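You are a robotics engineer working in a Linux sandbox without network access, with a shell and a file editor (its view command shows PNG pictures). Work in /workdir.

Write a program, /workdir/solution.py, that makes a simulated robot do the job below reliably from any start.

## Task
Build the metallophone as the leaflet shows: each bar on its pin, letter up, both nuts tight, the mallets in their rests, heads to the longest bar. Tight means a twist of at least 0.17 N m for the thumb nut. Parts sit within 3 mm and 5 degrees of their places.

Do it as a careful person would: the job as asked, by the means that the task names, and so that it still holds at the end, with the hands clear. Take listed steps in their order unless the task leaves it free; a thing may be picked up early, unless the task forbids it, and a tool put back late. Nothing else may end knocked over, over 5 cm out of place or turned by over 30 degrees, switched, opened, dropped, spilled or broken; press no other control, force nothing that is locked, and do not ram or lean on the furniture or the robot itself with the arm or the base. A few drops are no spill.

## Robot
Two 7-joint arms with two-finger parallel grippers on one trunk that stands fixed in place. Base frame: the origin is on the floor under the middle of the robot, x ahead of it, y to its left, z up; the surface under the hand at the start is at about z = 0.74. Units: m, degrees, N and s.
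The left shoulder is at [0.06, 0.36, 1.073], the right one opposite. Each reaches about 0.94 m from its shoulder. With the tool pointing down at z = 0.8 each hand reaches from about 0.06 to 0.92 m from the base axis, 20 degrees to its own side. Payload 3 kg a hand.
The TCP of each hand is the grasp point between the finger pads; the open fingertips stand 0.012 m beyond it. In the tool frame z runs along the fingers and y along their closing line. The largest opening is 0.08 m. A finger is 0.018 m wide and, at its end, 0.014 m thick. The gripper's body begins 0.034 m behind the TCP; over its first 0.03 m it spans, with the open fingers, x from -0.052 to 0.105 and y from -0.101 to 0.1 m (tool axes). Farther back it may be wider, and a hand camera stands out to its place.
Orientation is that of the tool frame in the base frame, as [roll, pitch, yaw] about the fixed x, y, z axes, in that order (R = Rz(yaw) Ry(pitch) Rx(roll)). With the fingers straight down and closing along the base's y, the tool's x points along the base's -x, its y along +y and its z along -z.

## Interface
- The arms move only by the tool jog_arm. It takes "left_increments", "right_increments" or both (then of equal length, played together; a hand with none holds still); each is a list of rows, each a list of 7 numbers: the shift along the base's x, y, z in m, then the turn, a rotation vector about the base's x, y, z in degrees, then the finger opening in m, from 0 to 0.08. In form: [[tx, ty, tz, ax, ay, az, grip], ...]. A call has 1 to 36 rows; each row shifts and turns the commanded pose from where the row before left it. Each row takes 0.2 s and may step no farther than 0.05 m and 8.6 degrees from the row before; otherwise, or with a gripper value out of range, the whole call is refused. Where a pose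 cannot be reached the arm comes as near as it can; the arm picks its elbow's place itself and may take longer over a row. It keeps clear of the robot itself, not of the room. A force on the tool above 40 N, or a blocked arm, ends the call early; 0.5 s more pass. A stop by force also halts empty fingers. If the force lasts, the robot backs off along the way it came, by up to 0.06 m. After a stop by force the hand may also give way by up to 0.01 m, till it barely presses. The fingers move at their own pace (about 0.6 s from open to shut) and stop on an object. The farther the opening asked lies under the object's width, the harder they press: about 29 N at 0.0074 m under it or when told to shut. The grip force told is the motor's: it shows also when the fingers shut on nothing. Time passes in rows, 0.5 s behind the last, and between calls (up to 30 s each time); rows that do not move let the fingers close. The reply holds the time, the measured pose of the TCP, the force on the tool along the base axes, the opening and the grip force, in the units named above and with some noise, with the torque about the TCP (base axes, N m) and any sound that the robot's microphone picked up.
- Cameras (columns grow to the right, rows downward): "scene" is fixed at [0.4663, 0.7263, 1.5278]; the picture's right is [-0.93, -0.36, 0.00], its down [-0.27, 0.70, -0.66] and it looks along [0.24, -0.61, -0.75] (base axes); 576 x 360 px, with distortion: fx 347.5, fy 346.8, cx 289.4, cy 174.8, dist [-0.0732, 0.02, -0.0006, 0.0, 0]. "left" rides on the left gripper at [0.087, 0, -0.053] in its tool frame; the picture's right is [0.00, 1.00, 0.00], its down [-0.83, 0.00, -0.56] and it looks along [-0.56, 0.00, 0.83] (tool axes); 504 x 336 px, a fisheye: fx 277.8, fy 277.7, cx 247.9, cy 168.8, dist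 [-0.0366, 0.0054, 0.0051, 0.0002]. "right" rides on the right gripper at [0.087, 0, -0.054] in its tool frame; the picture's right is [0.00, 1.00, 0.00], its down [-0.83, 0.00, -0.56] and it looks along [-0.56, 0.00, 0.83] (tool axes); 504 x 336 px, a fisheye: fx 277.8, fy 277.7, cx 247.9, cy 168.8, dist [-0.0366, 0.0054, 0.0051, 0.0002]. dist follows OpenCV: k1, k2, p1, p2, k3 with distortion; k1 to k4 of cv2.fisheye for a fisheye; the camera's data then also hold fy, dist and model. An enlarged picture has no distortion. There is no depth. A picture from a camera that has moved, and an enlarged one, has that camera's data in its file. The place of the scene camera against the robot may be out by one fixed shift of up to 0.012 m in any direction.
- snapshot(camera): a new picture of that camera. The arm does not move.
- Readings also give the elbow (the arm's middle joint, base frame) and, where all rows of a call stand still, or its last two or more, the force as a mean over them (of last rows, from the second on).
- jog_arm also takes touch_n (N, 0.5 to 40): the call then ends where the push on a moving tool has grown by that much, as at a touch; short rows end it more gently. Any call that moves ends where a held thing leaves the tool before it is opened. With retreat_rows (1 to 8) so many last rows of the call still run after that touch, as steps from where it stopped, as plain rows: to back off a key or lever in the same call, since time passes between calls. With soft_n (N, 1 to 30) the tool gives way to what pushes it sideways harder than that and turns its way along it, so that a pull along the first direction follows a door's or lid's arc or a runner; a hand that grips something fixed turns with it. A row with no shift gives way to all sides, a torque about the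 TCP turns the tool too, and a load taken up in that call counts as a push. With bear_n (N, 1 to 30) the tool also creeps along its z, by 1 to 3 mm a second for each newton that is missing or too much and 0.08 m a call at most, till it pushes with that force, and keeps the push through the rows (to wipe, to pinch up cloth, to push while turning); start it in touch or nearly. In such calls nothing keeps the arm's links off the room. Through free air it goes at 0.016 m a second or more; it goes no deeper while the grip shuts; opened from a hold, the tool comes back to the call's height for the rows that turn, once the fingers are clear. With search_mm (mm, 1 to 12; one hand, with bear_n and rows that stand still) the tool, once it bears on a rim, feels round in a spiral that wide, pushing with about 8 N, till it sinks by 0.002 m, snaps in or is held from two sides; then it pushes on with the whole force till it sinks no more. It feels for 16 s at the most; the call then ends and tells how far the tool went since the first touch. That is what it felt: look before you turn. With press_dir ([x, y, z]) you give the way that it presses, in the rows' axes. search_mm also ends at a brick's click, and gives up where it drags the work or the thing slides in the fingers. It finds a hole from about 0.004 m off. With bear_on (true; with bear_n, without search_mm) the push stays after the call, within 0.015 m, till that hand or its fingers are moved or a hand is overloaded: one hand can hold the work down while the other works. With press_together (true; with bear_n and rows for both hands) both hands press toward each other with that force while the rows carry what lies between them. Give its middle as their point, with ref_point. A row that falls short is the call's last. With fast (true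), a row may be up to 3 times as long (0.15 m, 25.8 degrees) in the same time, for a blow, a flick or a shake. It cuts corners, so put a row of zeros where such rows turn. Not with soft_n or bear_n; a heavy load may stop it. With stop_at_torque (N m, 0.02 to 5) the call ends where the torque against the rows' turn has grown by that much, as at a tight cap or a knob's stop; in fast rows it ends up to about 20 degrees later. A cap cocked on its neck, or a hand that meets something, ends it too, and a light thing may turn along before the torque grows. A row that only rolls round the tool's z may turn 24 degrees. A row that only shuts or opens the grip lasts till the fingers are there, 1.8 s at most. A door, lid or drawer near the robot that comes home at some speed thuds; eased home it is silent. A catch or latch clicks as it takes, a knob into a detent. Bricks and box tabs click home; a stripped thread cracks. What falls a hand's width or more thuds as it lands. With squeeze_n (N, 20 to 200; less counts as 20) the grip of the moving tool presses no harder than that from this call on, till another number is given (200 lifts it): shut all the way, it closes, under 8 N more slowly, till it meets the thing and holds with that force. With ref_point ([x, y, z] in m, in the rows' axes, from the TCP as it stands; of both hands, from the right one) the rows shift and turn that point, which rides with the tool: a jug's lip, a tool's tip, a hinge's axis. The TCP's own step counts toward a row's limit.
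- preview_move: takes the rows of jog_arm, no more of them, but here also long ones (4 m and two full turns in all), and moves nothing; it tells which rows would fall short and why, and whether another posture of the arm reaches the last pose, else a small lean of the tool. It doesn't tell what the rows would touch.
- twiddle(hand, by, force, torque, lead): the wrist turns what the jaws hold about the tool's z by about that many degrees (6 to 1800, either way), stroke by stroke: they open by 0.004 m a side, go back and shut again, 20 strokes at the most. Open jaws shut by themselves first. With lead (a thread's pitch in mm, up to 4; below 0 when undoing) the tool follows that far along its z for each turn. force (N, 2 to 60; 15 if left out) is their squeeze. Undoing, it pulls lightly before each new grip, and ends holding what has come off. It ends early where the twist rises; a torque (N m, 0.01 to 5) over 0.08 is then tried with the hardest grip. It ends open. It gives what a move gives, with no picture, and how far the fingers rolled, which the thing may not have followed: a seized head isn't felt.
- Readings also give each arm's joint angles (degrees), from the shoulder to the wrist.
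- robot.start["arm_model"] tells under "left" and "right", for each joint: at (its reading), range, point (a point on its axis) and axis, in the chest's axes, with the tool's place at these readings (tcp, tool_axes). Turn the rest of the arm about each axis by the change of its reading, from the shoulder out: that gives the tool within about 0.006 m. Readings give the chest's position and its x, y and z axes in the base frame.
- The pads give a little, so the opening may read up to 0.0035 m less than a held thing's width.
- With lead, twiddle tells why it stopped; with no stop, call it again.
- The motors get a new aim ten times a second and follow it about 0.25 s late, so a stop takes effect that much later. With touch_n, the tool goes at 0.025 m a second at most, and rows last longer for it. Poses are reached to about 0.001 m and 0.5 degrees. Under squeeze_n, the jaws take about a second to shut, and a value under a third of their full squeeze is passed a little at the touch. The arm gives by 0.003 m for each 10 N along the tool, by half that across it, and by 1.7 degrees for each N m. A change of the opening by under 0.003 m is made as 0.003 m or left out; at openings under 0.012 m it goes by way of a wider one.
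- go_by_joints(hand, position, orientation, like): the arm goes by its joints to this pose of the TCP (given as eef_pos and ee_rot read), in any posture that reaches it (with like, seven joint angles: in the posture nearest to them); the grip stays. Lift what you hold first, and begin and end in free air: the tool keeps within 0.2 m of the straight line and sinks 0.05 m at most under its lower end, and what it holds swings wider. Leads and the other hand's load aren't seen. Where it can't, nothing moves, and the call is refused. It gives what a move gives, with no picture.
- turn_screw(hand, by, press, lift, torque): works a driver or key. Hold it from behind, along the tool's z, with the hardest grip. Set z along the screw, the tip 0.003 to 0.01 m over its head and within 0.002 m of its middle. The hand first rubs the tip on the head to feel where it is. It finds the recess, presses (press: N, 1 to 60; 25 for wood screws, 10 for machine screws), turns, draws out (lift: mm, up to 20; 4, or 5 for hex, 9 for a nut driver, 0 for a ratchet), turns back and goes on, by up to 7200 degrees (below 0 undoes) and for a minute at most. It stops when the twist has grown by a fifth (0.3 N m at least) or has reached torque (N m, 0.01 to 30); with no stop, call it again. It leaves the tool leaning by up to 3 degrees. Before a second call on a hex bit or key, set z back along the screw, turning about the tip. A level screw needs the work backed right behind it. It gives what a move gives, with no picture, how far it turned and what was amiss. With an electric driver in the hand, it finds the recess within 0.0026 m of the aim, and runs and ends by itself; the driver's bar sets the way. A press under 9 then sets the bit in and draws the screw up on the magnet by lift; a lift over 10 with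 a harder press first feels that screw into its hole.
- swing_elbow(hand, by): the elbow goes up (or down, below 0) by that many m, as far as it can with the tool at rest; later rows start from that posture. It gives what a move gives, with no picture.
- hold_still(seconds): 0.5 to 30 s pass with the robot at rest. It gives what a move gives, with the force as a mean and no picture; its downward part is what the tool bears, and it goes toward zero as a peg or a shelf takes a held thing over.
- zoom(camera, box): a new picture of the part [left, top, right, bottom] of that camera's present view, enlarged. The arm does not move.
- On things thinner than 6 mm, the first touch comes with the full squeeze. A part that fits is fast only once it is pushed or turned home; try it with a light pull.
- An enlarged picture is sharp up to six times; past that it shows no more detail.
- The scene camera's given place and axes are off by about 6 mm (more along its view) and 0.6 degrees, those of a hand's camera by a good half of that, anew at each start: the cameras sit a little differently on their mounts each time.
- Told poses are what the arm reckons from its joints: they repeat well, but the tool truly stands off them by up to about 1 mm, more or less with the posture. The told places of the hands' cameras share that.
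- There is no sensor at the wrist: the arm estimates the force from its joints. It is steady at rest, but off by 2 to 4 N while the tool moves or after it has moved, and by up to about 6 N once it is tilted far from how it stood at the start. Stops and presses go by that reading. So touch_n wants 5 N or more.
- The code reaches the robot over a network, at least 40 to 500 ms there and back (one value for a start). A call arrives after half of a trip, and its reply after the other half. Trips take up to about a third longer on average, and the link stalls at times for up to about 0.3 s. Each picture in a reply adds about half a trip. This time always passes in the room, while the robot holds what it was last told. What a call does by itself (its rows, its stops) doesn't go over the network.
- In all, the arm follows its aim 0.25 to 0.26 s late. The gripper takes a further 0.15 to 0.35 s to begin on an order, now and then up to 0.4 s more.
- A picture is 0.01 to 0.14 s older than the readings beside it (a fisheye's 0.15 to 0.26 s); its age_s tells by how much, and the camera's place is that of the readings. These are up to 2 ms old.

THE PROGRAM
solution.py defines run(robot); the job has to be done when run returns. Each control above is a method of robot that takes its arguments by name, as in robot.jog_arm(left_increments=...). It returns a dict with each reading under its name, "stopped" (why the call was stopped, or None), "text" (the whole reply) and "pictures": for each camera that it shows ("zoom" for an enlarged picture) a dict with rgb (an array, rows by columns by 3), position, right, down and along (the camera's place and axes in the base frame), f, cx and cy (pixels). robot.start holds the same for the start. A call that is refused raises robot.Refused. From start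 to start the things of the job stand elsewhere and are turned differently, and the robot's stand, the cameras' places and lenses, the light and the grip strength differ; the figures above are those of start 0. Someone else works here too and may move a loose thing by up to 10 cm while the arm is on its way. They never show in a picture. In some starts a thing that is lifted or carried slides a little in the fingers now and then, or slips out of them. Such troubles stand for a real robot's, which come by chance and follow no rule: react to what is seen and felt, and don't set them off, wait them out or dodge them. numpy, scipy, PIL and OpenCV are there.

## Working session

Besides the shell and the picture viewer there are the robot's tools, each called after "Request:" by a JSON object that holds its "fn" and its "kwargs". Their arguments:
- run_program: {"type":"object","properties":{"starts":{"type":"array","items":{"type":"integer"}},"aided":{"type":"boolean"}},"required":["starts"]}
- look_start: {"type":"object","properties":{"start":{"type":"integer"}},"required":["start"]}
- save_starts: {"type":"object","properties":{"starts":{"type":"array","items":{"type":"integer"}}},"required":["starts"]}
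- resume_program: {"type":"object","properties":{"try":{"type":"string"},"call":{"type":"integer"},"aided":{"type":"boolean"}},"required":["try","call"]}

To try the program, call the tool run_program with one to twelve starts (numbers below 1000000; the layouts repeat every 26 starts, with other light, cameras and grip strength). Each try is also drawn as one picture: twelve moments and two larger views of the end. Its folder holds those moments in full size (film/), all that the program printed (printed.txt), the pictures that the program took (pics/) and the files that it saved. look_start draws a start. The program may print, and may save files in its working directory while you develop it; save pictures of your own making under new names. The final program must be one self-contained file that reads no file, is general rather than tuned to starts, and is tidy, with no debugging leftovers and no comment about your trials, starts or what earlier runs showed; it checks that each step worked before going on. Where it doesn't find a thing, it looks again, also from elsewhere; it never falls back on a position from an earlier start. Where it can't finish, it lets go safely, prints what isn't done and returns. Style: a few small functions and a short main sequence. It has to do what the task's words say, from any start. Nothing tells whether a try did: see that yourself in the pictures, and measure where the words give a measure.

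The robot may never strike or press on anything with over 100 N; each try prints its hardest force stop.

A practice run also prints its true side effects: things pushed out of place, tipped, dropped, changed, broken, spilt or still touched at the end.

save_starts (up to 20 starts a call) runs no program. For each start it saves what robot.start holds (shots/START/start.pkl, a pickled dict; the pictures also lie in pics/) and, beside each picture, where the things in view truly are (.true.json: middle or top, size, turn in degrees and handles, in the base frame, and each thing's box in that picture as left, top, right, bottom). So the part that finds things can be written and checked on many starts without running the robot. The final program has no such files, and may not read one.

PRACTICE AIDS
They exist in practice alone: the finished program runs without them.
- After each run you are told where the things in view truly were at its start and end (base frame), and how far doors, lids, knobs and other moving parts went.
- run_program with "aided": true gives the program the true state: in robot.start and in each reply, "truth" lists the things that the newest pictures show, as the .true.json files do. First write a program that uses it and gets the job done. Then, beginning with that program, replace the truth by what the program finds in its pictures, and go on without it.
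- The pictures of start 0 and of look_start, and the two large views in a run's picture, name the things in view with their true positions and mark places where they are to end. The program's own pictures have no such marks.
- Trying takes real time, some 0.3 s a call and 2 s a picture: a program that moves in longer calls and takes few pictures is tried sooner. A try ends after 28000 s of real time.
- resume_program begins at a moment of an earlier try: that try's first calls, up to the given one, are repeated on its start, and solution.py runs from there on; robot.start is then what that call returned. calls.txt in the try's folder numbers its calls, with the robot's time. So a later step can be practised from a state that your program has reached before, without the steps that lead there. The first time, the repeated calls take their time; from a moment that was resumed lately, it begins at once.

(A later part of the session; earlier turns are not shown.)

```bash
cd /workdir && ls && wc -l src/*.py && cat mk.sh && cat src/a_geom.py src/b_model.py src/c_parts.py
```

```text
cal0.py
cal1.py
cal2.py
col0.py
dev.py
dims.py
dims2.py
ed.py
exp.sh
lib0.py
mk.sh
mont.py
pics
probe.py
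refit.py
res.sh
runs
shots
show.py
solution.py
src
start0
stats.py
summ.sh
t1.py
t_choose.py
t_edges.py
t_find.py
t_fit.py
t_frame.py
t_plan.py
t_rec.py
t_search.py
t_stud.py
t_sup.py
tmp
truth.py
vis0.py
   79 src/a_geom.py
   98 src/b_model.py
  125 src/c_parts.py
  211 src/d_view.py
  133 src/e_arm.py
  214 src/f_find.py
  341 src/g_job.py
   74 src/z_dev.py
 1275 total
cd /workdir; cat src/[a-z]_*.py > solution.py; python3 -m pyflakes solution.py 2>/dev/null; python3 -c "import ast;ast.parse(open('solution.py').read())"
"""Builds the metallophone as its leaflet shows, with the two hand cameras as the only sensors of place.

Every part is an edge model that is fitted to pictures. A part's own axes are: x along it (toward
a bar's hole or a mallet's head), z up, origin in the middle of its underside. Poses are 4 x 4
matrices in the base frame, in metres; the drawings of the parts are in millimetres.
"""
from itertools import product

import cv2
import numpy as np
from scipy.spatial.transform import Rotation

MM = 1e-3
TABLE = 0.74
UP = np.array([0.0, 0.0, 1.0])


# ---------------------------------------------------------------- poses

def pose(at=(0, 0, 0), yaw=0.0, pitch=0.0, roll=0.0):
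    T = np.eye(4)
    T[:3, :3] = Rotation.from_euler("xyz", [roll, pitch, yaw], degrees=True).as_matrix()
    T[:3, 3] = at
    return T


def pose_mm(x=0.0, y=0.0, z=0.0, **turn):
    return pose(np.array([x, y, z]) * MM, **turn)


def twist(step):
    """The pose of a shift and a rotation vector (m, rad)."""
    T = pose(step[:3])
    T[:3, :3] = Rotation.from_rotvec(step[3:]).as_matrix()
    return T


def gap(A, B):
    """The shift and rotation vector that lead from A to B, in A's axes."""
    D = inv(A) @ B
    return np.r_[D[:3, 3], Rotation.from_matrix(D[:3, :3]).as_rotvec()]


def inv(T):
    return np.linalg.inv(T)


def apply(T, points):
    return np.asarray(points) @ T[:3, :3].T + T[:3, 3]


def raised(T, dz):
    return pose((0, 0, dz)) @ T


def yaw_of(T):
    return np.degrees(np.arctan2(T[1, 0], T[0, 0]))


def tilt_of(T):
    return np.degrees(np.arccos(np.clip(T[2, 2], -1, 1)))


def settled(T):
    """The pose made level, unless it truly leans."""
    return pose(T[:3, 3], yaw_of(T)) if tilt_of(T) < 4 else T


def wrap(angle):
    return (angle + 180) % 360 - 180


def unit(v):
    return v / (np.linalg.norm(v, axis=-1, keepdims=True) + 1e-12)


def spread(mm, degrees):
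    """Standard deviations of a pose: three shifts, three turns."""
    return np.r_[np.broadcast_to(mm, 3) * MM, np.radians(np.broadcast_to(degrees, 3))]


# ---------------------------------------------------------------- drawings of the parts

class Model:
    """A part as points along its edges, boxes that make up its bulk, and patches of its paint.

    An edge row holds: place, tangent, radius (of a round body's outline), the normals of the face
    that the edge bounds and of the face beyond it. `paint` tells the colour inside each edge.
    """

    def __init__(self):
        self.rows, self.paint, self.boxes, self.patches = np.zeros((0, 13)), np.zeros(0, object), [], []

    def add(self, paint, place, tangent, radius=0.0, face=(0, 0, 0), beyond=(0, 0, 0)):
        place = np.atleast_2d(place) * MM
        columns = [np.broadcast_to(v, (len(place), n)) for v, n in
                   ((unit(np.asarray(tangent, float)), 3), (radius * MM, 1), (face, 3), (beyond, 3))]
        self.rows = np.vstack([self.rows, np.hstack([place] + columns)])
        self.paint = np.r_[self.paint, [paint] * len(place)]

    def line(self, paint, a, b, step, **more):
        a, b = np.asarray(a, float), np.asarray(b, float)
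        n = max(4, round(np.linalg.norm(b - a) / step))
        self.add(paint, a + np.outer((np.arange(n) + 0.5) / n, b - a), b - a, **more)

    def solid(self, middle, size, yaw=0.0):
        self.boxes.append((pose_mm(*middle, yaw=yaw), np.array(size) * MM / 2))

    def box(self, paint, middle, size, yaw=0.0, step=4.0, flat=False):
        """A box; with `flat`, only the rim of its top."""
        self.solid(middle, size, yaw)
        axes = pose(yaw=yaw)[:3, :3].T
        sides = [(s * axes[i], size[i] / 2, i) for i in range(3) for s in (1, -1)]
        for face, depth, i in sides[4:5] if flat else sides:
            for beyond, width, j in sides:
                if i != j:
                    centre = middle + face * depth + beyond * width
                    half = np.cross(face, beyond) * size[3 - i - j] / 2
                    self.line(paint, centre - half, centre + half, step, face=face, beyond=-face if flat else beyond)

    def circle(self, paint, middle, radius, count=16, rim=None):
        """A level circle: a hole, or the "top" or "foot" rim of a cylinder."""
        turn = (np.arange(count) + 0.5) * 2 * np.pi / count
        out = np.c_[np.cos(turn), np.sin(turn), 0 * turn]
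        face, beyond = {None: (UP, -UP), "top": (UP, out), "foot": (out, -UP)}[rim]
        self.add(paint, middle + radius * out, np.cross(UP, out), face=face, beyond=beyond)

    def rod(self, paint, a, b, radius, step):
        self.line(paint, a, b, step, radius=radius)
        self.line(paint, b, a, step, radius=radius)

    def post(self, paint, x, y, foot, shoulder, tip, radius):
        """An upright cylinder with a tapered tip."""
        self.rod(paint, (x, y, foot), (x, y, shoulder), radius, 2.0)
        self.circle(paint, (x, y, foot), radius, 12, "foot")
        self.solid((x, y, (foot + tip) / 2), (1.4 * radius, 1.4 * radius, tip - foot))

    def ball(self, paint, middle, radius, count=32):
        turn = np.arange(count) * 2 * np.pi / count
        self.add(paint, np.tile(middle, (count, 1)), np.c_[np.cos(turn), np.sin(turn), 0 * turn], radius)
        self.solid(middle, [1.4 * radius] * 3)

    def patch(self, paint, middle, size, weight=1.0, yaw=0.0, margin=4.0):
        """A level patch to search for: for each of its four sides, spots just inside and just outside."""
        inner, outer = np.maximum(np.array(size) / 2 - margin, 1.5), np.array(size) / 2 + margin
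        long, short = np.linspace(-1, 1, 3 + int(size[0] ** 0.5 / 2)) * inner[0], np.array([-1, 0, 1]) * inner[1]
        sides = ([[[(x, s * edge[1], 0) for x in long] for edge in (inner, outer)] for s in (-1, 1)]
                 + [[[(s * edge[0], y, 0) for y in short] for edge in (inner, outer)] for s in (-1, 1)])
        T = pose_mm(*middle, yaw=yaw)
        self.patches.append((paint, T[2, 3], weight, [apply(T, np.array(side) * MM) for side in sides]))

    def solids(self, T):
        return [(T @ box, half) for box, half in self.boxes]

    def edges(self, T, eye, hiders=()):
        """The edge points that show from `eye`: place, outward direction, paint, and whether on the outline."""
        R = T[:3, :3].T
        place, tangent = apply(T, self.rows[:, :3]), self.rows[:, 3:6] @ R
        sight = unit(place - eye)
        out = unit(np.cross(sight, tangent))
        place = place + out * self.rows[:, 6:7]
        shows = np.sum(self.rows[:, 7:10] @ R * sight, 1) <= 0
        outline = np.sum(self.rows[:, 10:13] @ R * sight, 1) >= 0
        shows[shows] = ~hidden(place[shows], eye, self.solids(T), -0.3 * MM)
        shows[shows] = ~hidden(place[shows], eye, hiders, 0.0)
        return place[shows], out[shows], self.paint[shows], outline[shows]


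def hidden(points, eye, boxes, margin):
    """Whether the line from `eye` to each point runs through one of the boxes."""
    hit = np.zeros(len(points), bool)
    for T, half in boxes:
        start, ray = (eye - T[:3, 3]) @ T[:3, :3], (points - eye) @ T[:3, :3] + 1e-12
        a, b = (-half - margin - start) / ray, (half + margin - start) / ray
        enter, leave = np.minimum(a, b).max(1), np.maximum(a, b).min(1)
        hit |= (enter < leave) & (enter < 1) & (leave > 0)
    return hit


BARS = dict(red=150.0, orange=141.4, yellow=134.2, green=130.0, teal=122.6, blue=116.0, purple=109.0, white=106.0)
HOLE = 0.276                    # a bar's hole lies this share of its length from its middle
PITCH, STUD_X, STUD_Y = 38.0, 170.0, 72.0
WALL_Y, WALL_SLOPE = 1.3, 0.091  # the frame's slanting front wall
WALL_YAW = np.degrees(np.arctan(WALL_SLOPE))


def draw_frame():
    """x runs from the longest bar's end to the shortest's, y toward the studs."""
    m = Model()
    m.box("wood", (0, 0, 5), (370, 220, 10), step=8)
    m.box("wood", (0, STUD_Y, 22), (370, 22, 24), step=8)
    m.box("wood", (0, WALL_Y, 27.5), (370, 14, 35), WALL_YAW, step=12, flat=True)
    m.box("felt", (0, WALL_Y, 46.5), (321.3, 10, 3), WALL_YAW, flat=True)
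    for x in np.arange(-4, 5) * PITCH:
        m.post("black", x, WALL_Y + WALL_SLOPE * x, 48, 56, 60, 3.9)
    for end in (-1, 1):
        m.solid((end * 179, 35 + end * 8, 25), (12, 70 - end * 16, 30))
        m.solid((end * STUD_X, STUD_Y, 61.5), (4.2, 4.2, 55))
        m.rod("steel", (end * STUD_X, STUD_Y, 50), (end * STUD_X, STUD_Y, 87), 3.0, 2.0)
    for x in (-85, 50):
        m.box("wood", (x, -80, 21), (10, 62, 22), step=6)
        for y, width in ((-105.2, 11.6), (-80, 21.4), (-54.8, 11.6)):
            m.box("wood", (x, y, 28), (10, width, 8), flat=True)
    m.patch("wood", (0, 0, 15), (370, 220), 0.5, margin=14)
    m.patch("felt", (0, WALL_Y, 48), (321, 10), 0.5, WALL_YAW)
    return m


def draw_rail():
    m = Model()
    m.box("wood", (0, 0, 5.4), (312, 18, 10.8))
    m.box("felt", (0, 0, 12.4), (312, 12, 3.2), flat=True)
    for end in (-1, 1):
        m.box("wood", (end * STUD_X, 0, 16.5), (28, 18, 33))
        m.circle("black", (end * STUD_X, 0, 33), 3.75)
        m.patch("wood", (end * STUD_X, 0, 28), (28, 18), 0.2)
    for x in (np.arange(8) - 3.5) * PITCH:
        m.post("black", x, 0, 14, 26, 29.5, 2.0)
    m.patch("felt", (0, 0, 14), (312, 12), 0.6)
    return m


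def draw_strip():
    m = Model()
    m.box("walnut", (0, 0, 5), (368, 18, 10))
    for end in (-1, 1):
        m.circle("black", (end * STUD_X, 0, 10), 3.75)
    m.patch("walnut", (0, 0, 10), (368, 18))
    return m


def draw_bar(colour):
    m, length = Model(), BARS[colour]
    m.box(colour, (0, 0, 3), (length, 25, 6), step=3)
    m.circle("hole", (HOLE * length, 0, 6), 3.13)
    m.patch(colour, (0, 0, 6), (length, 25), margin=3.5)
    return m


def draw_nut():
    m = Model()
    m.circle("brass", (0, 0, 13), 12.3, 36, "top")
    m.circle("brass", (0, 0, 0), 12.3, 36, "foot")
    m.circle("hole", (0, 0, 13), 3.2)
    m.solid((0, 0, 6.5), (17, 17, 13))
    m.patch("brass", (0, 0, 10), (20, 20), margin=5)
    return m


def draw_mallet():
    """The origin lies on the shaft's axis."""
    m = Model()
    m.rod("birch", (-115, 0, 0), (92, 0, 0), 4.0, 4.0)
    m.line("birch", (-115, 2, 3.7), (-115, -2, 3.7), 1.0)
    m.solid((-11.5, 0, 0), (207, 5.6, 5.6))
    m.ball("red", (104, 0, 0), 11.0)
    m.patch("red", (104, 0, 0), (19, 19), 0.6, margin=5)
    m.patch("birch", (-11, 0, 0), (208, 8), 0.4)
    return m


def draw_stud():
    m = Model()
    m.rod("steel", (0, 0, 1), (0, 0, 9.5), 3.05, 1.0)
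    m.circle("steel", (0, 0, 0), 3.05, 16, "foot")
    m.circle("steel", (0, 0, 12), 2.0, 16, "top")
    return m


class Part:
    """A part: how it is held, where it belongs on the frame, and where it was last seen.

    Lengths are in mm. The fingertips go down to one of the heights `tips` at one of the places `holds`
    along it, the best first. It is lined up `hover` over its seat. `rest` is a place on the frame that
    both hands reach, `sights` are places along it that want a close look, `turns` leave it looking the same.
    """

    def __init__(self, name, model, width, tips, holds, seat=None, rest=None, hover=0, sights=(), turns=(0,)):
        self.name, self.model, self.width, self.tips, self.holds = name, model, width * MM, tips, holds
        self.seat, self.rest, self.hover, self.sights, self.turns = seat, rest, hover * MM, sights, turns
        self.kind, self.pose, self.seated = name.split()[-1], None, False
        self.sure = 0.4 if self.kind in ("frame", "strip") else 0.5     # the least support of a true fit; their edges are faint


def list_parts():
    """In the leaflet's order."""
    on_rests, ends = pose_mm(0, -80, 32), (-STUD_X, STUD_X)
    parts = [Part("pin rail", draw_rail(), 18, (-6, 0.5), (19, -19, 57, -57, 95, -95), pose_mm(0, STUD_Y, 34), on_rests, 61,
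                  turns=(0, 180))]
    for i, (colour, length) in enumerate(BARS.items()):
        seat = pose_mm((i - 3.5) * PITCH, STUD_Y - HOLE * length, 48, yaw=90)
        parts.append(Part(colour + " bar", draw_bar(colour), 25, (-1, 0.4, 2.5), (0, -12, 12, -25, 25), seat,
                          pose_mm(125, -78, 10, yaw=90), 20))
    parts.append(Part("keeper strip", draw_strip(), 18, (-6, 0.5, 4), (0, -30, 30, -60, 60), pose_mm(0, STUD_Y, 67), on_rests, 28,
                      ends, (0, 180)))
    for x in ends:
        parts.append(Part("thumb nut", draw_nut(), 24.5, (1.5, 8.5), (0,), pose_mm(x, STUD_Y, 77), pose_mm(120, -65, 10), 22,
                          turns=range(0, 360, 30)))
    for y in (-65, -95):
        seat = pose_mm(0, y, 28, yaw=180)
        parts.append(Part("mallet", draw_mallet(), 8, (-10, -3.5), (-10, -25, 10, 30, 55), seat, seat, 14, (104,)))
    return parts
```

```bash
cd /workdir && cat src/d_view.py src/e_arm.py
```

```text
# ---------------------------------------------------------------- pictures

# log(R/G), log(B/G) and log brightness
PAINTS = dict(red=(1.02, -0.12, 4.15), orange=(0.6, -0.74, 4.45), yellow=(0.19, -1.12, 4.55), green=(-0.59, -0.65, 4.3),
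              teal=(-0.83, -0.05, 4.45), blue=(-0.3, 0.52, 4.3), purple=(0.47, 0.65, 4.5), white=(0.05, -0.08, 5.0),
              wood=(0.4, -0.53, 4.4), felt=(0.82, -0.04, 4.0), walnut=(0.29, -0.22, 3.75), birch=(0.13, -0.26, 4.8),
              brass=(0.27, -1.08, 4.25), black=(0.05, 0.0, 3.2), grey=(0.0, 0.01, 4.1))
GLOSS = dict(brass=[(0.03, -0.75, 5.25), (0.0, -0.04, 5.7)], walnut=[(0.19, -0.13, 3.85)])    # where they mirror the light


class Camera:
    """What is learnt about a camera: how it sits on its mount against the place that is told, and its colour cast."""

    def __init__(self):
        self.mount, self.cast = np.eye(4), np.zeros(3)

    def balance(self, views):
        """Shifts the cast till the table, the frame and the trays in the views have their known colours."""
        tints = np.vstack([view.tints[:220:4, 100:400:4].reshape(-1, 3) for view in views])
        for _ in range(12):
            weights = {paint: likeness(tints - self.cast, PAINTS[paint]) ** 3 for paint in ("birch", "wood", "grey")}
            self.cast = np.mean([w @ (tints - PAINTS[paint]) / w.sum() for paint, w in weights.items()], 0)


def likeness(tints, paint):
    """How much each tint looks like the paint (0 to 1); hue counts most, as gloss pales a colour."""
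    u, v, _ = paint
    du, dv, light = np.moveaxis(tints - paint, -1, 0)
    depth = np.hypot(u, v)
    paler = (du * u + dv * v) / depth / max(0.085, 0.35 * depth)
    hue = (du * v - dv * u) / depth / max(0.085, 0.17 * depth)
    return (1 / (1 + paler ** 2 + hue ** 2 + (light / 0.6) ** 2)).astype(np.float32)


def told_pose(picture):
    T = pose(picture["position"])
    T[:3, :3] = Rotation.from_matrix(np.array([picture["right"], picture["down"], picture["along"]]).T).as_matrix()
    return T


def project(lens, T, points):
    q = (points - T[:3, 3]) @ T[:3, :3]
    if lens.get("model") == "fisheye":
        side = np.hypot(q[..., 0], q[..., 1]) + 1e-12
        angle = np.arctan2(side, q[..., 2])
        scale = angle * np.polyval([*lens["dist"][::-1], 1], angle ** 2) / side
    else:
        scale = 1 / np.maximum(q[..., 2], 1e-6)
    return q[..., :2] * scale[..., None] * (lens["f"], lens.get("fy", lens["f"])) + (lens["cx"], lens["cy"])


class View:
    """One picture, with the boxes of the hand that stand in it."""

    def __init__(self, picture, camera, hand=()):
        self.lens, self.camera, self.hand, self.told = picture, camera, list(hand), told_pose(picture)
        self.rgb = cv2.GaussianBlur(picture["rgb"].astype(np.float32), (0, 0), 0.7)
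        r, g, b = np.moveaxis(np.log(cv2.GaussianBlur(self.rgb, (0, 0), 0.8) + 4), 2, 0)
        self.tints, self.likenesses = np.dstack([r - g, b - g, (r + g + b) / 3]), {}

    @property
    def pose(self):
        return self.told @ self.camera.mount

    @property
    def eye(self):
        return self.pose[:3, 3]

    def pixels(self, points):
        return project(self.lens, self.pose, points)

    def shows(self, points, border=3):
        uv = self.pixels(points)
        return np.all((uv > border) & (uv < np.array(self.rgb.shape[1::-1]) - 1 - border), -1)

    def read(self, image, points):
        """The image's values at a two-dimensional array of points."""
        uv = self.pixels(points).astype(np.float32)
        return cv2.remap(image, uv[..., 0], uv[..., 1], cv2.INTER_LINEAR, borderMode=cv2.BORDER_REPLICATE)

    def likeness(self, paint):
        if paint not in self.likenesses:
            looks = [PAINTS[paint]] + GLOSS.get(paint, [])
            self.likenesses[paint] = np.max([likeness(self.tints - self.camera.cast, look) for look in looks], 0)
        return self.likenesses[paint]


def find_edges(view, model, T, reach, hiders=()):
    """Looks across each of the model's edges for the nearest strong step in colour; from afar, for its paint's end.

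    Gives the edge points, their outward directions, how far out the step lies, how clear it is
    (0 to 1) and the size of a pixel there.
    """
    place, out, paint, outline = model.edges(T, view.eye, view.hand + list(hiders))
    by_paint = reach > 2 * MM
    keep = view.shows(place, 6) & (outline & np.isin(paint, list(PAINTS)) if by_paint else True)
    place, out, paint = place[keep], out[keep], paint[keep]
    if not len(place):
        return place, out, np.zeros(0), np.zeros(0), np.zeros(0)
    pixel = 1e-5 / np.linalg.norm(view.pixels(place + 1e-5 * out) - view.pixels(place), axis=1)
    span = np.maximum(reach, 1.5 * pixel)
    count = int(np.clip(np.median(span / pixel) * 2, 4, 24))
    ticks = np.arange(-count - 1, count + 2) / count
    across = place[:, None] + (ticks * span[:, None])[..., None] * out[:, None]
    lever = (np.maximum(pixel * (1 + by_paint), span / count)[:, None] * out)[:, None]
    along = (np.cross(out, unit(place - view.eye)) * 1.5 * pixel[:, None])[:, None]

    def fall(image, rows=slice(None)):
        return sum(view.read(image, (across + k * along - lever)[rows])
                   - view.read(image, (across + k * along + lever)[rows]) for k in range(-2, 3)) / 5

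    if by_paint:
        strength = np.zeros(across.shape[:2])
        for name in set(paint):
            strength[paint == name] = 70 * np.maximum(fall(view.likeness(name), paint == name), 0)
    else:
        strength = np.linalg.norm(fall(view.rgb), axis=2)
    before, here, after = strength[:, :-2], strength[:, 1:-1], strength[:, 2:]
    merit = np.where((here >= before) & (here >= after), here / (here + 25) * np.exp(-ticks[1:-1] ** 2), 0)
    best = np.arange(len(place)), merit.argmax(1)
    bend = np.minimum(before[best] - 2 * here[best] + after[best], -1e-6)
    offset = (ticks[1:-1][best[1]] + np.clip((before[best] - after[best]) / bend / 2, -1, 1) / count) * span
    grain = 10 if by_paint else 3.5 + view.read(view.rgb, place[None])[0].mean(1) / 20
    clear = np.where(merit[best] > 0, here[best] ** 2 / (here[best] ** 2 + grain ** 2), 0)
    return place, out, offset, clear, pixel


def leverage(T, place, out):
    """How far each edge point moves outward for a small shift or turn of T in its own axes."""
    return np.hstack([out @ T[:3, :3], np.cross(place - T[:3, 3], out) @ T[:3, :3]])


def fit(items, views, reach, hiders=(), camera=None):
    """Fits the poses of items (model, guess, spread) to the views, and with them the mount of `camera`.

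    The guesses may be out by `reach` (mm).
    """
    guesses = [guess for _, guess, _ in items] + ([camera.mount] if camera else [])
    firmness = np.concatenate([s for _, _, s in items] + ([spread(5, 0.5)] if camera else [])) ** -2
    poses = guesses
    for reach in [reach * MM] + [r * MM for r in (14, 9, 6, 4, 3, 2, 1.4, 0.9, 0.6) if r <= reach]:
        rows, offsets, weights, scatter = [], [], [], []
        for view in views:
            for i, (model, _, _) in enumerate(items):
                place, out, offset, clear, pixel = find_edges(view, model, poses[i], reach, hiders)
                row = np.zeros((len(place), len(firmness)))
                row[:, 6 * i:6 * i + 6] = leverage(poses[i], place, out)
                if camera:
                    row[:, -6:] = -leverage(view.pose, place, out)
                rows.append(row)
                offsets.append(offset)
                weights.append(clear / (0.2 * MM + reach / 3 + pixel) ** 2)
                scatter.append(np.maximum(reach / 4, pixel / 2))
        rows, offsets, weights, scatter = map(np.concatenate, (rows, offsets, weights, scatter))
        back = np.concatenate([gap(T, guess) for T, guess in zip(poses, guesses)])
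        step = np.zeros(len(firmness))
        for slack in (4, 2, 1, 1, 1):
            weighted = rows.T * weights / (1 + ((offsets - rows @ step) / scatter / slack) ** 2) ** 2
            step = np.linalg.solve(weighted @ rows + np.diag(firmness), weighted @ offsets + firmness * back)
        poses = [T @ twist(s) for T, s in zip(poses, step.reshape(-1, 6))]
        if camera:
            camera.mount = poses[-1]
    return poses[:len(items)]


def support(model, T, views, hiders=()):
    """The share of the model's visible edges that the views bear out; its ends count as much as its sides."""
    found = [find_edges(view, model, T, 1.5 * MM, hiders)[1:] for view in views]
    out, offset, clear, pixel = map(np.concatenate, zip(*found))
    if len(pixel) < 15:
        return 0.0
    weight = 1 / (0.2 * MM + pixel) / np.mean(1 / (0.2 * MM + pixel))
    borne = weight * (np.abs(offset) < 0.25 * MM + 0.6 * pixel) * np.clip(3 * clear - 0.5, 0, 1)
    ends = np.abs(out @ T[:3, 0]) > np.abs(out @ T[:3, 1])
    return (borne.mean() + min((borne[k].sum() + 3 * borne.mean()) / (weight[k].sum() + 3) for k in (ends, ~ends))) / 2


def plan(views, paint, cells):
    """How much each of a grid of points looks like the paint, mostly as seen from above it."""
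    total, weight = 0.0, 1e-4
    for view in views:
        clear = view.shows(cells) & ~hidden(cells.reshape(-1, 3), view.eye, view.hand, 0.0).reshape(cells.shape[:2])
        steep = clear * unit(view.eye - cells)[..., 2] ** 8
        total, weight = total + steep * view.read(view.likeness(paint), cells), weight + steep
    return (total / weight).astype(np.float32)


def search(model, views, low, high, z, yaws, count, cell=2.5 * MM):
    """The level poses at height z, between the corners low and high, where the model's paint shows best."""
    pad = int(np.linalg.norm(model.rows[:, :2], axis=1).max() / cell) + 12
    nx, ny = ((np.array(high) - low) / cell).astype(int)
    grid = np.dstack([*np.mgrid[-pad:nx + pad, -pad:ny + pad] * cell, np.zeros((nx + 2 * pad, ny + 2 * pad))])
    scores = np.ones((len(yaws), nx, ny), np.float32)
    for paint, level, weight, sides in model.patches:
        layer = plan(views, paint, grid + (*low, z + level))
        for score, yaw in zip(scores, yaws):
            contrast = []
            for side in sides:
                steps = np.round(apply(pose(yaw=yaw), side)[..., :2] / cell).astype(int) + pad
                inside, outside = (sum(layer[i:i + nx, j:j + ny] for i, j in spots) / len(spots) for spots in steps)
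                contrast.append(inside - outside)
            blend = 0.35 * np.min(contrast[:2], 0) + 0.5 * np.min(contrast, 0) + 0.15 * np.mean(contrast, 0)
            score *= (np.maximum(blend, 0) + 0.02) ** weight
    best, turn, found = scores.max(0), scores.argmax(0), []
    for _ in range(count):
        i, j = np.unravel_index(best.argmax(), best.shape)
        found.append((best[i, j], pose((low[0] + i * cell, low[1] + j * cell, z), yaws[turn[i, j]])))
        best[max(i - 12, 0):i + 13, max(j - 12, 0):j + 13] = -1
    return found


# ---------------------------------------------------------------- the arms

FLIP = pose(roll=180)   # from the tool's axes to the hand's: x toward the camera, z away from the fingertips
WIDE = 0.08
TRAVEL = TABLE + 0.13   # the height of the TCP on its way
TWIST = 0.26            # N m; what the nuts are tightened to, with room for the error of the reading


def hand_boxes(T, opening):
    """Fingers, body and camera of a hand at T."""
    m = Model()
    for side in (-1, 1):
        m.solid((0, side * (opening / MM / 2 + 7), -2), (18, 14, 20))
        m.solid((0, side * (opening / MM / 2 + 14), 21), (22, 26, 26))
    m.solid((0, 0, 66), (66, 204, 64))
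    m.solid((-35, 0, 72), (34, 40, 56))
    m.solid((85, 0, 66), (56, 60, 64))
    return m.solids(T)


class Arm:
    def __init__(self, robot, side):
        self.robot, self.side, self.sign = robot, side, 1 if side == "left" else -1
        self.shoulder = np.array([0.06, 0.36 * self.sign, robot.start["chest position"][2]])
        self.home = pose((0.45, 0.5 * self.sign, 1.02), 180)
        self.note(robot.start)
        self.aim, self.opening, self.camera = self.at, WIDE, Camera()
        self.lens = robot.start["pictures"][side]
        self.lens_place = inv(self.at) @ told_pose(self.lens)

    def note(self, reply):
        roll, pitch, yaw = reply[self.side + "_ee_rot"]
        self.at = pose(reply[self.side + "_eef_pos"], yaw, pitch, roll) @ FLIP
        self.width, self.twist = reply[self.side + "_width"], reply[self.side + "_torque"][2]
        self.force = np.array(reply[self.side + "_contact_force"])  #dev
        return reply

    def easy_yaw(self, T):
        """The hand's yaw at T that leaves the wrist's joint in the middle of its range."""
        out = T[:3, 3] - self.shoulder
        return np.degrees(np.arctan2(out[1], out[0])) + 180 - 45 * self.sign

    def heading(self, T):
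        """The hand's yaw, counted so that the wrist's joint never passes its stop; and how far that joint is turned."""
        middle = self.easy_yaw(T)
        turn = wrap(np.degrees(np.arctan2(-T[0, 1], T[1, 1])) - middle)
        return middle + turn, abs(turn)

    def reaches(self, T):
        flange = T[:3, 3] + 0.207 * T[:3, 2] - self.shoulder
        up = flange @ T[:3, 2]
        out = np.linalg.norm(flange - up * T[:3, 2]) - 0.088
        return 0.25 < np.hypot(out, up) < 0.708 and self.heading(T)[1] < 156

    def jog(self, poses, **options):
        """Runs through the poses, a row for each; tells whether nothing stopped the hand.

        The robot takes steps only, so `aim` keeps count of them and is drawn toward the readings.
        """
        for first in range(0, len(poses), 36):
            rows = []
            for T in poses[first:first + 36]:
                shift = np.round(T[:3, 3] - self.aim[:3, 3], 4)
                turn = Rotation.from_matrix(T[:3, :3] @ self.aim[:3, :3].T).as_rotvec(degrees=True)
                rows.append([*map(float, shift), *map(float, turn), float(self.opening)])
                self.aim = pose(self.aim[:3, 3] + shift - T[:3, 3]) @ T
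            if self.note(self.robot.jog_arm(**{self.side + "_increments": rows}, **options))["stopped"]:
                self.aim = self.at
                return False
            self.aim = self.aim @ twist(gap(self.aim, self.at) / 4)
        return True

    def move(self, goal, step=0.035, **options):
        """Straight to the goal, easing in and out, in steps of at most `step`."""
        ends = (self.aim, goal)
        yaws = [self.heading(T)[0] for T in ends]
        leans = [gap(pose(T[:3, 3], yaw), T)[3:] for T, yaw in zip(ends, yaws)]
        way, turn = goal[:3, 3] - self.aim[:3, 3], yaws[1] - yaws[0]
        angle = abs(turn) + np.degrees(np.linalg.norm(leans[1] - leans[0]))
        count = int(1.3 * max(np.linalg.norm(way) / step, angle / 8)) + 1
        even = np.arange(1, count + 1) / count
        poses = [pose(self.aim[:3, 3] + s * way, yaws[0] + s * turn) @ twist(np.r_[0, 0, 0, leans[0] + s * (leans[1] - leans[0])])
                 for s in even - 0.3 * np.sin(2 * np.pi * even) / (2 * np.pi)]
        return self.jog(poses + [goal], **options)

    def feel(self, goal, step=0.003):
        """Slowly to the goal; stops at a touch."""
        return self.move(goal, step, touch_n=8)

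    def stir(self, goal, radius):
        """Down to the goal along a tight spiral, which shakes a hole off any ledge that it meets."""
        count = int(8 * (self.aim[2, 3] - goal[2, 3]) / 0.0015) + 8
        steps = np.arange(1, count + 1)
        radii = radius * np.minimum(np.minimum(steps, count - steps) / 6, 1)
        shifts = np.c_[radii * np.cos(steps * np.pi / 4), radii * np.sin(steps * np.pi / 4),
                       (self.aim[2, 3] - goal[2, 3]) * (1 - steps / count)]
        return self.jog([pose(shift) @ goal for shift in shifts], touch_n=16)

    def travel(self, goal, height=TRAVEL):
        """Up, across and down to the goal."""
        if np.linalg.norm(gap(self.aim, goal) / spread(25, 8)) > 1:
            for T in (self.aim, goal):
                if T[2, 3] < height - 0.005 and not self.move(raised(T, height - T[2, 3])):
                    return False
        return self.move(goal)

    def park(self):
        if np.linalg.norm((self.aim - self.home)[:3, 3]) > 0.02:
            self.travel(self.home)

    def grip(self, opening):
        self.opening = float(np.clip(opening, 0, WIDE))
        self.jog([self.aim])

    def twiddle(self, degrees):
        """Runs a nut down, and ends open; tells whether the twist stopped it."""
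        reply = self.note(self.robot.twiddle(hand=self.side, by=degrees, lead=1.0, torque=TWIST))
        self.aim, self.opening = self.at, self.width
        return bool(reply["stopped"])

    def look(self, point=None, size=0.0, wide=True):
        """A whole picture, and an enlarged one that is about `size` across at the point."""
        hand = hand_boxes(self.at, self.width)[:5]
        pictures = [self.robot.snapshot(camera=self.side)["pictures"][self.side]] if wide else []
        if point is not None:
            T = self.at @ self.lens_place
            half = np.clip(self.lens["f"] * size / 2 / np.linalg.norm(point - T[:3, 3]), 42, 150)
            middle = np.clip(project(self.lens, T, point), half, np.array(self.lens["rgb"].shape[1::-1]) - half)
            box = [int(v) for v in (*(middle - half), *(middle + half))]
            pictures.append(self.robot.zoom(camera=self.side, box=box)["pictures"]["zoom"])
        return [View(picture, self.camera, hand) for picture in pictures]
```

```bash
cd /workdir && cat src/f_find.py
```

```text
# ---------------------------------------------------------------- finding things

LOOSE = spread(8, (3, 3, 5))                    # how far a lying part may be from its guess
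LEVEL = spread((5, 5, 0.3), (0.03, 0.03, 2))    # the frame stands flat on the table
HELD = [spread((0.5, 0.5, 3), (0.5, 1, 0.5)), spread((2, 1, 6), (1, 4, 1)), spread((8, 2, 8), (3, 12, 3))]
LIFTS = (0, 22, 44)                             # mm; a lost part may lie on a tray, on the frame or on the bars


class Mishap(Exception):
    """A step went wrong in a way that another attempt may mend; `lost` has to be looked for first."""

    def __init__(self, reason, lost=None):
        super().__init__(reason)
        self.lost = lost


class Unfinished(Exception):
    """A step can't be done."""


class Bench:
    """The arms, the frame and the parts."""

    def __init__(self, robot):
        self.arms = [Arm(robot, "left"), Arm(robot, "right")]
        self.frame, self.parts = Part("frame", draw_frame(), 14, (22,), (0, -19, 19)), list_parts()
        self.rail, self.bars, self.strip = self.parts[0], self.parts[1:9], self.parts[9]
        self.nuts, self.mallets, self.surroundings = self.parts[10:12], self.parts[12:], []

    def use(self, arm):
        """Sends the other arm out of this one's way."""
        for other in self.arms:
            if other is not arm:
                other.park()
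        return arm

    def solids(self, but=None):
        things = [p for p in [self.frame] + self.parts if p is not but and p.pose is not None]
        return [box for p in things for box in p.model.solids(p.pose)]

    def note(self, part, T):
        """Takes down a part's pose; what sits on the frame goes with it."""
        if part is self.frame and part.pose is not None:
            for other in self.parts:
                if other.seated:
                    other.pose = T @ inv(part.pose) @ other.pose
        part.pose = T


def best_fit(model, starts, views, hiders):
    """The fit that the views bear out best, and its support, from starts (guess, slack, reach); the first have a small lead."""
    fits = [fit([(model, guess, slack)], views, reach, hiders)[0] for guess, slack, reach in starts]
    supports = np.array([support(model, T, views, hiders) for T in fits])
    best = np.argmax(supports - 0.06 * np.linspace(0, 1, len(fits)))
    return fits[best], supports[best]


def measure(bench, part, views, reaches, slacks=None):
    """Fits the part to the views, where it may be out by one of `reaches`; tells whether they show it."""
    slacks = slacks or [LEVEL if part is bench.frame else LOOSE] * len(reaches)
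    starts = [(part.pose, slack, reach) for slack, reach in zip(slacks, reaches)]
    T, sure = best_fit(part.model, starts, views, bench.solids(but=part))
    dbg_fit(part, views, T, part.pose, sure, bench.solids(but=part))  #dev
    if sure > part.sure:
        bench.note(part, T)
    return sure > part.sure


def find_stud(bench, nut, views):
    """The nut's seat by the tip of its stud."""
    seat = bench.frame.pose @ nut.seat
    starts = [(seat @ pose_mm(x, y), spread((1.5, 1.5, 0.05), 0.01), 1.4) for x, y in product((0, -1.7, 1.7, -3.4, 3.4), repeat=2)]
    T, sure = best_fit(draw_stud(), starts, views, nut.model.solids(nut.pose))
    log("stud", round(sure, 2), gap(seat, T)[:3] * 1000, T)  #dev
    return T if sure > 0.6 else seat


def lettering(bar, T, view):
    """How far the colours where the bar's letter belongs stand out from those of its plain middle."""
    end = -BARS[bar.name.split()[0]] / 2
    letter, plain = (view.read(view.rgb, apply(T, np.dstack([*np.mgrid[x - 5:x + 5, -6:7], np.full((10, 13), 6)]) * MM))
                     for x in (end + 15, end + 42))
    return np.linalg.norm(letter - np.median(plain, (0, 1)), axis=2).mean() / np.linalg.norm(np.median(plain, (0, 1)))


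def candidates(bench, part, views, low=(0.5, -0.65), high=(1.0, 0.78), lifts=(0,)):
    """Where the part may lie in the views, about one of `lifts` (mm) higher than on a tray: (merit, pose), the best first."""
    yaws = np.arange(0, 360 if part.kind == "mallet" else 180, {"nut": 180, "bar": 4}.get(part.kind, 1.5))
    heights = [TABLE] if part is bench.frame else TABLE + (np.array(lifts) + {"nut": 5, "mallet": 16}.get(part.kind, 11)) * MM
    slack = LEVEL * (2, 2, 10, 1, 1, 2) if part is bench.frame else spread((10, 10, 5), (2, 2, 5)) * len(lifts)
    twins = [p.pose for p in bench.parts if p.name == part.name and p is not part and p.pose is not None]
    found = []
    for score, guess in [hit for z in heights for hit in search(part.model, views, low, high, z, yaws, 8) if hit[0] > 0.08]:
        view = max(views, key=lambda v: v.shows(guess[:3, 3], 30) + unit(v.eye - guess[:3, 3])[2])
        for turn in (0, 180) if part is bench.frame else (0,):
            T = fit([(part.model, guess @ pose(yaw=turn), slack)], [view], 9)[0]
            merit = support(part.model, T, [view]) + min(score, 0.4)
            if part.kind == "bar":
                T = max((T, T @ pose(yaw=180)), key=lambda way: lettering(part, way, view))
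            if all(np.linalg.norm((T - twin)[:3, 3]) > 0.018 for twin in twins):
                found.append((merit, T))
    return sorted(found, key=lambda hit: -hit[0])


def recognise(bench, part, views, **where):
    """Searches the views for the part; tells whether they show it."""
    merit, T = (candidates(bench, part, views, **where) + [(0, None)])[0]
    log("recognise", part.name, round(merit, 2), T, dbg_err(part, T) if merit else "")  #dev
    if merit > part.sure + 0.15:
        bench.note(part, T)
    return merit > part.sure + 0.15


def overview(bench, x=0.63):
    """Pictures of the whole table from above."""
    views = []
    for arm, ys in zip(bench.arms, ((0.48, 0.26, 0.05), (-0.36, -0.14))):
        bench.use(arm).grip(WIDE)
        for y in ys:
            arm.travel(pose((x, y, TABLE + 0.29), 180))
            views += arm.look()
    return views


def calibrate(bench, arm):
    """Learns how the hand's camera sits, from close looks at the nearest bars from four sides."""
    bars = [p for p in bench.bars if p.pose is not None]
    bars = sorted(bars, key=lambda p: np.linalg.norm(p.pose[:3, 3] - arm.shoulder))[:4]
    if not bars:
        return False
    middle, views = pose(bars[0].pose[:3, 3]), []
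    straight = arm.heading(middle)[0] - wrap(arm.heading(middle)[0] - 180 + 45 * arm.sign)
    for turn, lean in ((-120, 0), (-40, -22), (60, 0), (130, -22)):
        bench.use(arm).travel(middle @ pose(yaw=straight + turn, pitch=lean) @ pose_mm(z=110))
        views += arm.look(middle[:3, 3], 0.15)
    for reach in (9, 2):
        poses = fit([(p.model, settled(p.pose), spread(8, (0.2, 0.2, 3))) for p in bars], views, reach, camera=arm.camera)
        for bar, T in zip(bars, poses):
            bar.pose = T
    log("calibrate", arm.side, (gap(np.eye(4), arm.camera.mount) / spread(1, 1)).round(2), [round(support(bars[0].model, bars[0].pose, [v]), 2) for v in views], *[p.pose for p in bars])  #dev
    return all(support(bars[0].model, bars[0].pose, [view]) > bars[0].sure for view in views[::2])


def survey(bench):
    """Calibrates both cameras and finds everything; the room beside the far ends of the trays counts as taken."""
    todo = list(bench.arms)
    for _ in range(3):
        views = overview(bench)
        for arm in bench.arms:
            arm.camera.balance([view for view in views if view.camera is arm.camera])
        for bar in bench.bars:
            recognise(bench, bar, views)
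        todo = [arm for arm in todo if not calibrate(bench, arm)]
        if not todo:
            break
    else:
        raise Unfinished("the cameras could not be calibrated")
    for part in [bench.frame] + bench.parts:
        recognise(bench, part, views)
    for a, b in (bench.nuts, bench.mallets):
        if a.pose is not None and b.pose is not None and a.pose[1, 3] < b.pose[1, 3]:
            a.pose, b.pose = b.pose, a.pose
    ys = [part.pose[1, 3] for part in bench.parts if part.pose is not None]
    bench.surroundings = [(pose((1.3, y, TABLE)), np.array([0.49, 0.5, 0.15])) for y in (min(ys) - 0.535, max(ys) + 0.535)]


def look_at(bench, arm, point, height=0.1, size=0.12):
    """Takes pictures of a point from the nearest place that shows it well."""
    places = [pose((*point[:2], max(point[2] + height, TRAVEL)), yaw) @ pose_mm(back)
              for yaw in range(0, 360, 15) for back in np.array((0, 40, 80, 130)) + (height - 0.1) * 500]
    options = [(np.linalg.norm((T[:3, 3] - point)[:2]) * 3000 + abs(a.heading(T)[0] - a.heading(a.aim)[0]) + 300 * (a is not arm), i, a)
               for i, T in enumerate(places) for a in bench.arms if a.reaches(T)]
    if not options:
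        return []
    _, i, arm = min(options, key=lambda option: option[0])
    bench.use(arm).opening = WIDE
    arm.travel(places[i])
    return arm.look(point, size)


def look_round(bench, arm, part, T):
    """Searches for the part round T, from above; tells whether it is there."""
    views = look_at(bench, arm, np.r_[T[:2, 3], TABLE], 0.26, 0.3)
    return bool(views) and recognise(bench, part, views[:1], low=T[:2, 3] - 0.14, high=T[:2, 3] + 0.14, lifts=LIFTS)


def locate(bench, arm, part):
    """Looks for a part that isn't where it was: round that place first, then all over the table."""
    if part.pose is not None and look_round(bench, arm, part, part.pose):
        return
    for x in (0.63, 0.72, 0.55):
        if any(look_round(bench, arm, part, T) for _, T in candidates(bench, part, overview(bench, x), lifts=LIFTS)[:3]):
            return
    raise Unfinished(f"the {part.name} is nowhere to be seen")


def see_frame(bench, views):
    """Whether the views show the frame where it was; its edges are faint, so what sits on it counts too."""
    return (measure(bench, bench.frame, views, (2, 4, 9))
            or any(support(p.model, p.pose, views, bench.solids(but=p)) > p.sure for p in bench.parts if p.seated))


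def inspect(bench, arm, part):
    """Looks closely where a part has come to lie."""
    for _ in range(4):
        views = [view for x in (0, *part.sights) for view in look_at(bench, arm, apply(part.pose, (x * MM, 0, 0)))]
        if views and part is not bench.frame:
            see_frame(bench, views)
        if views and measure(bench, part, views, (2, 4, 9)):
            return
        locate(bench, arm, part)
    raise Unfinished(f"the {part.name} can't be made out")
```

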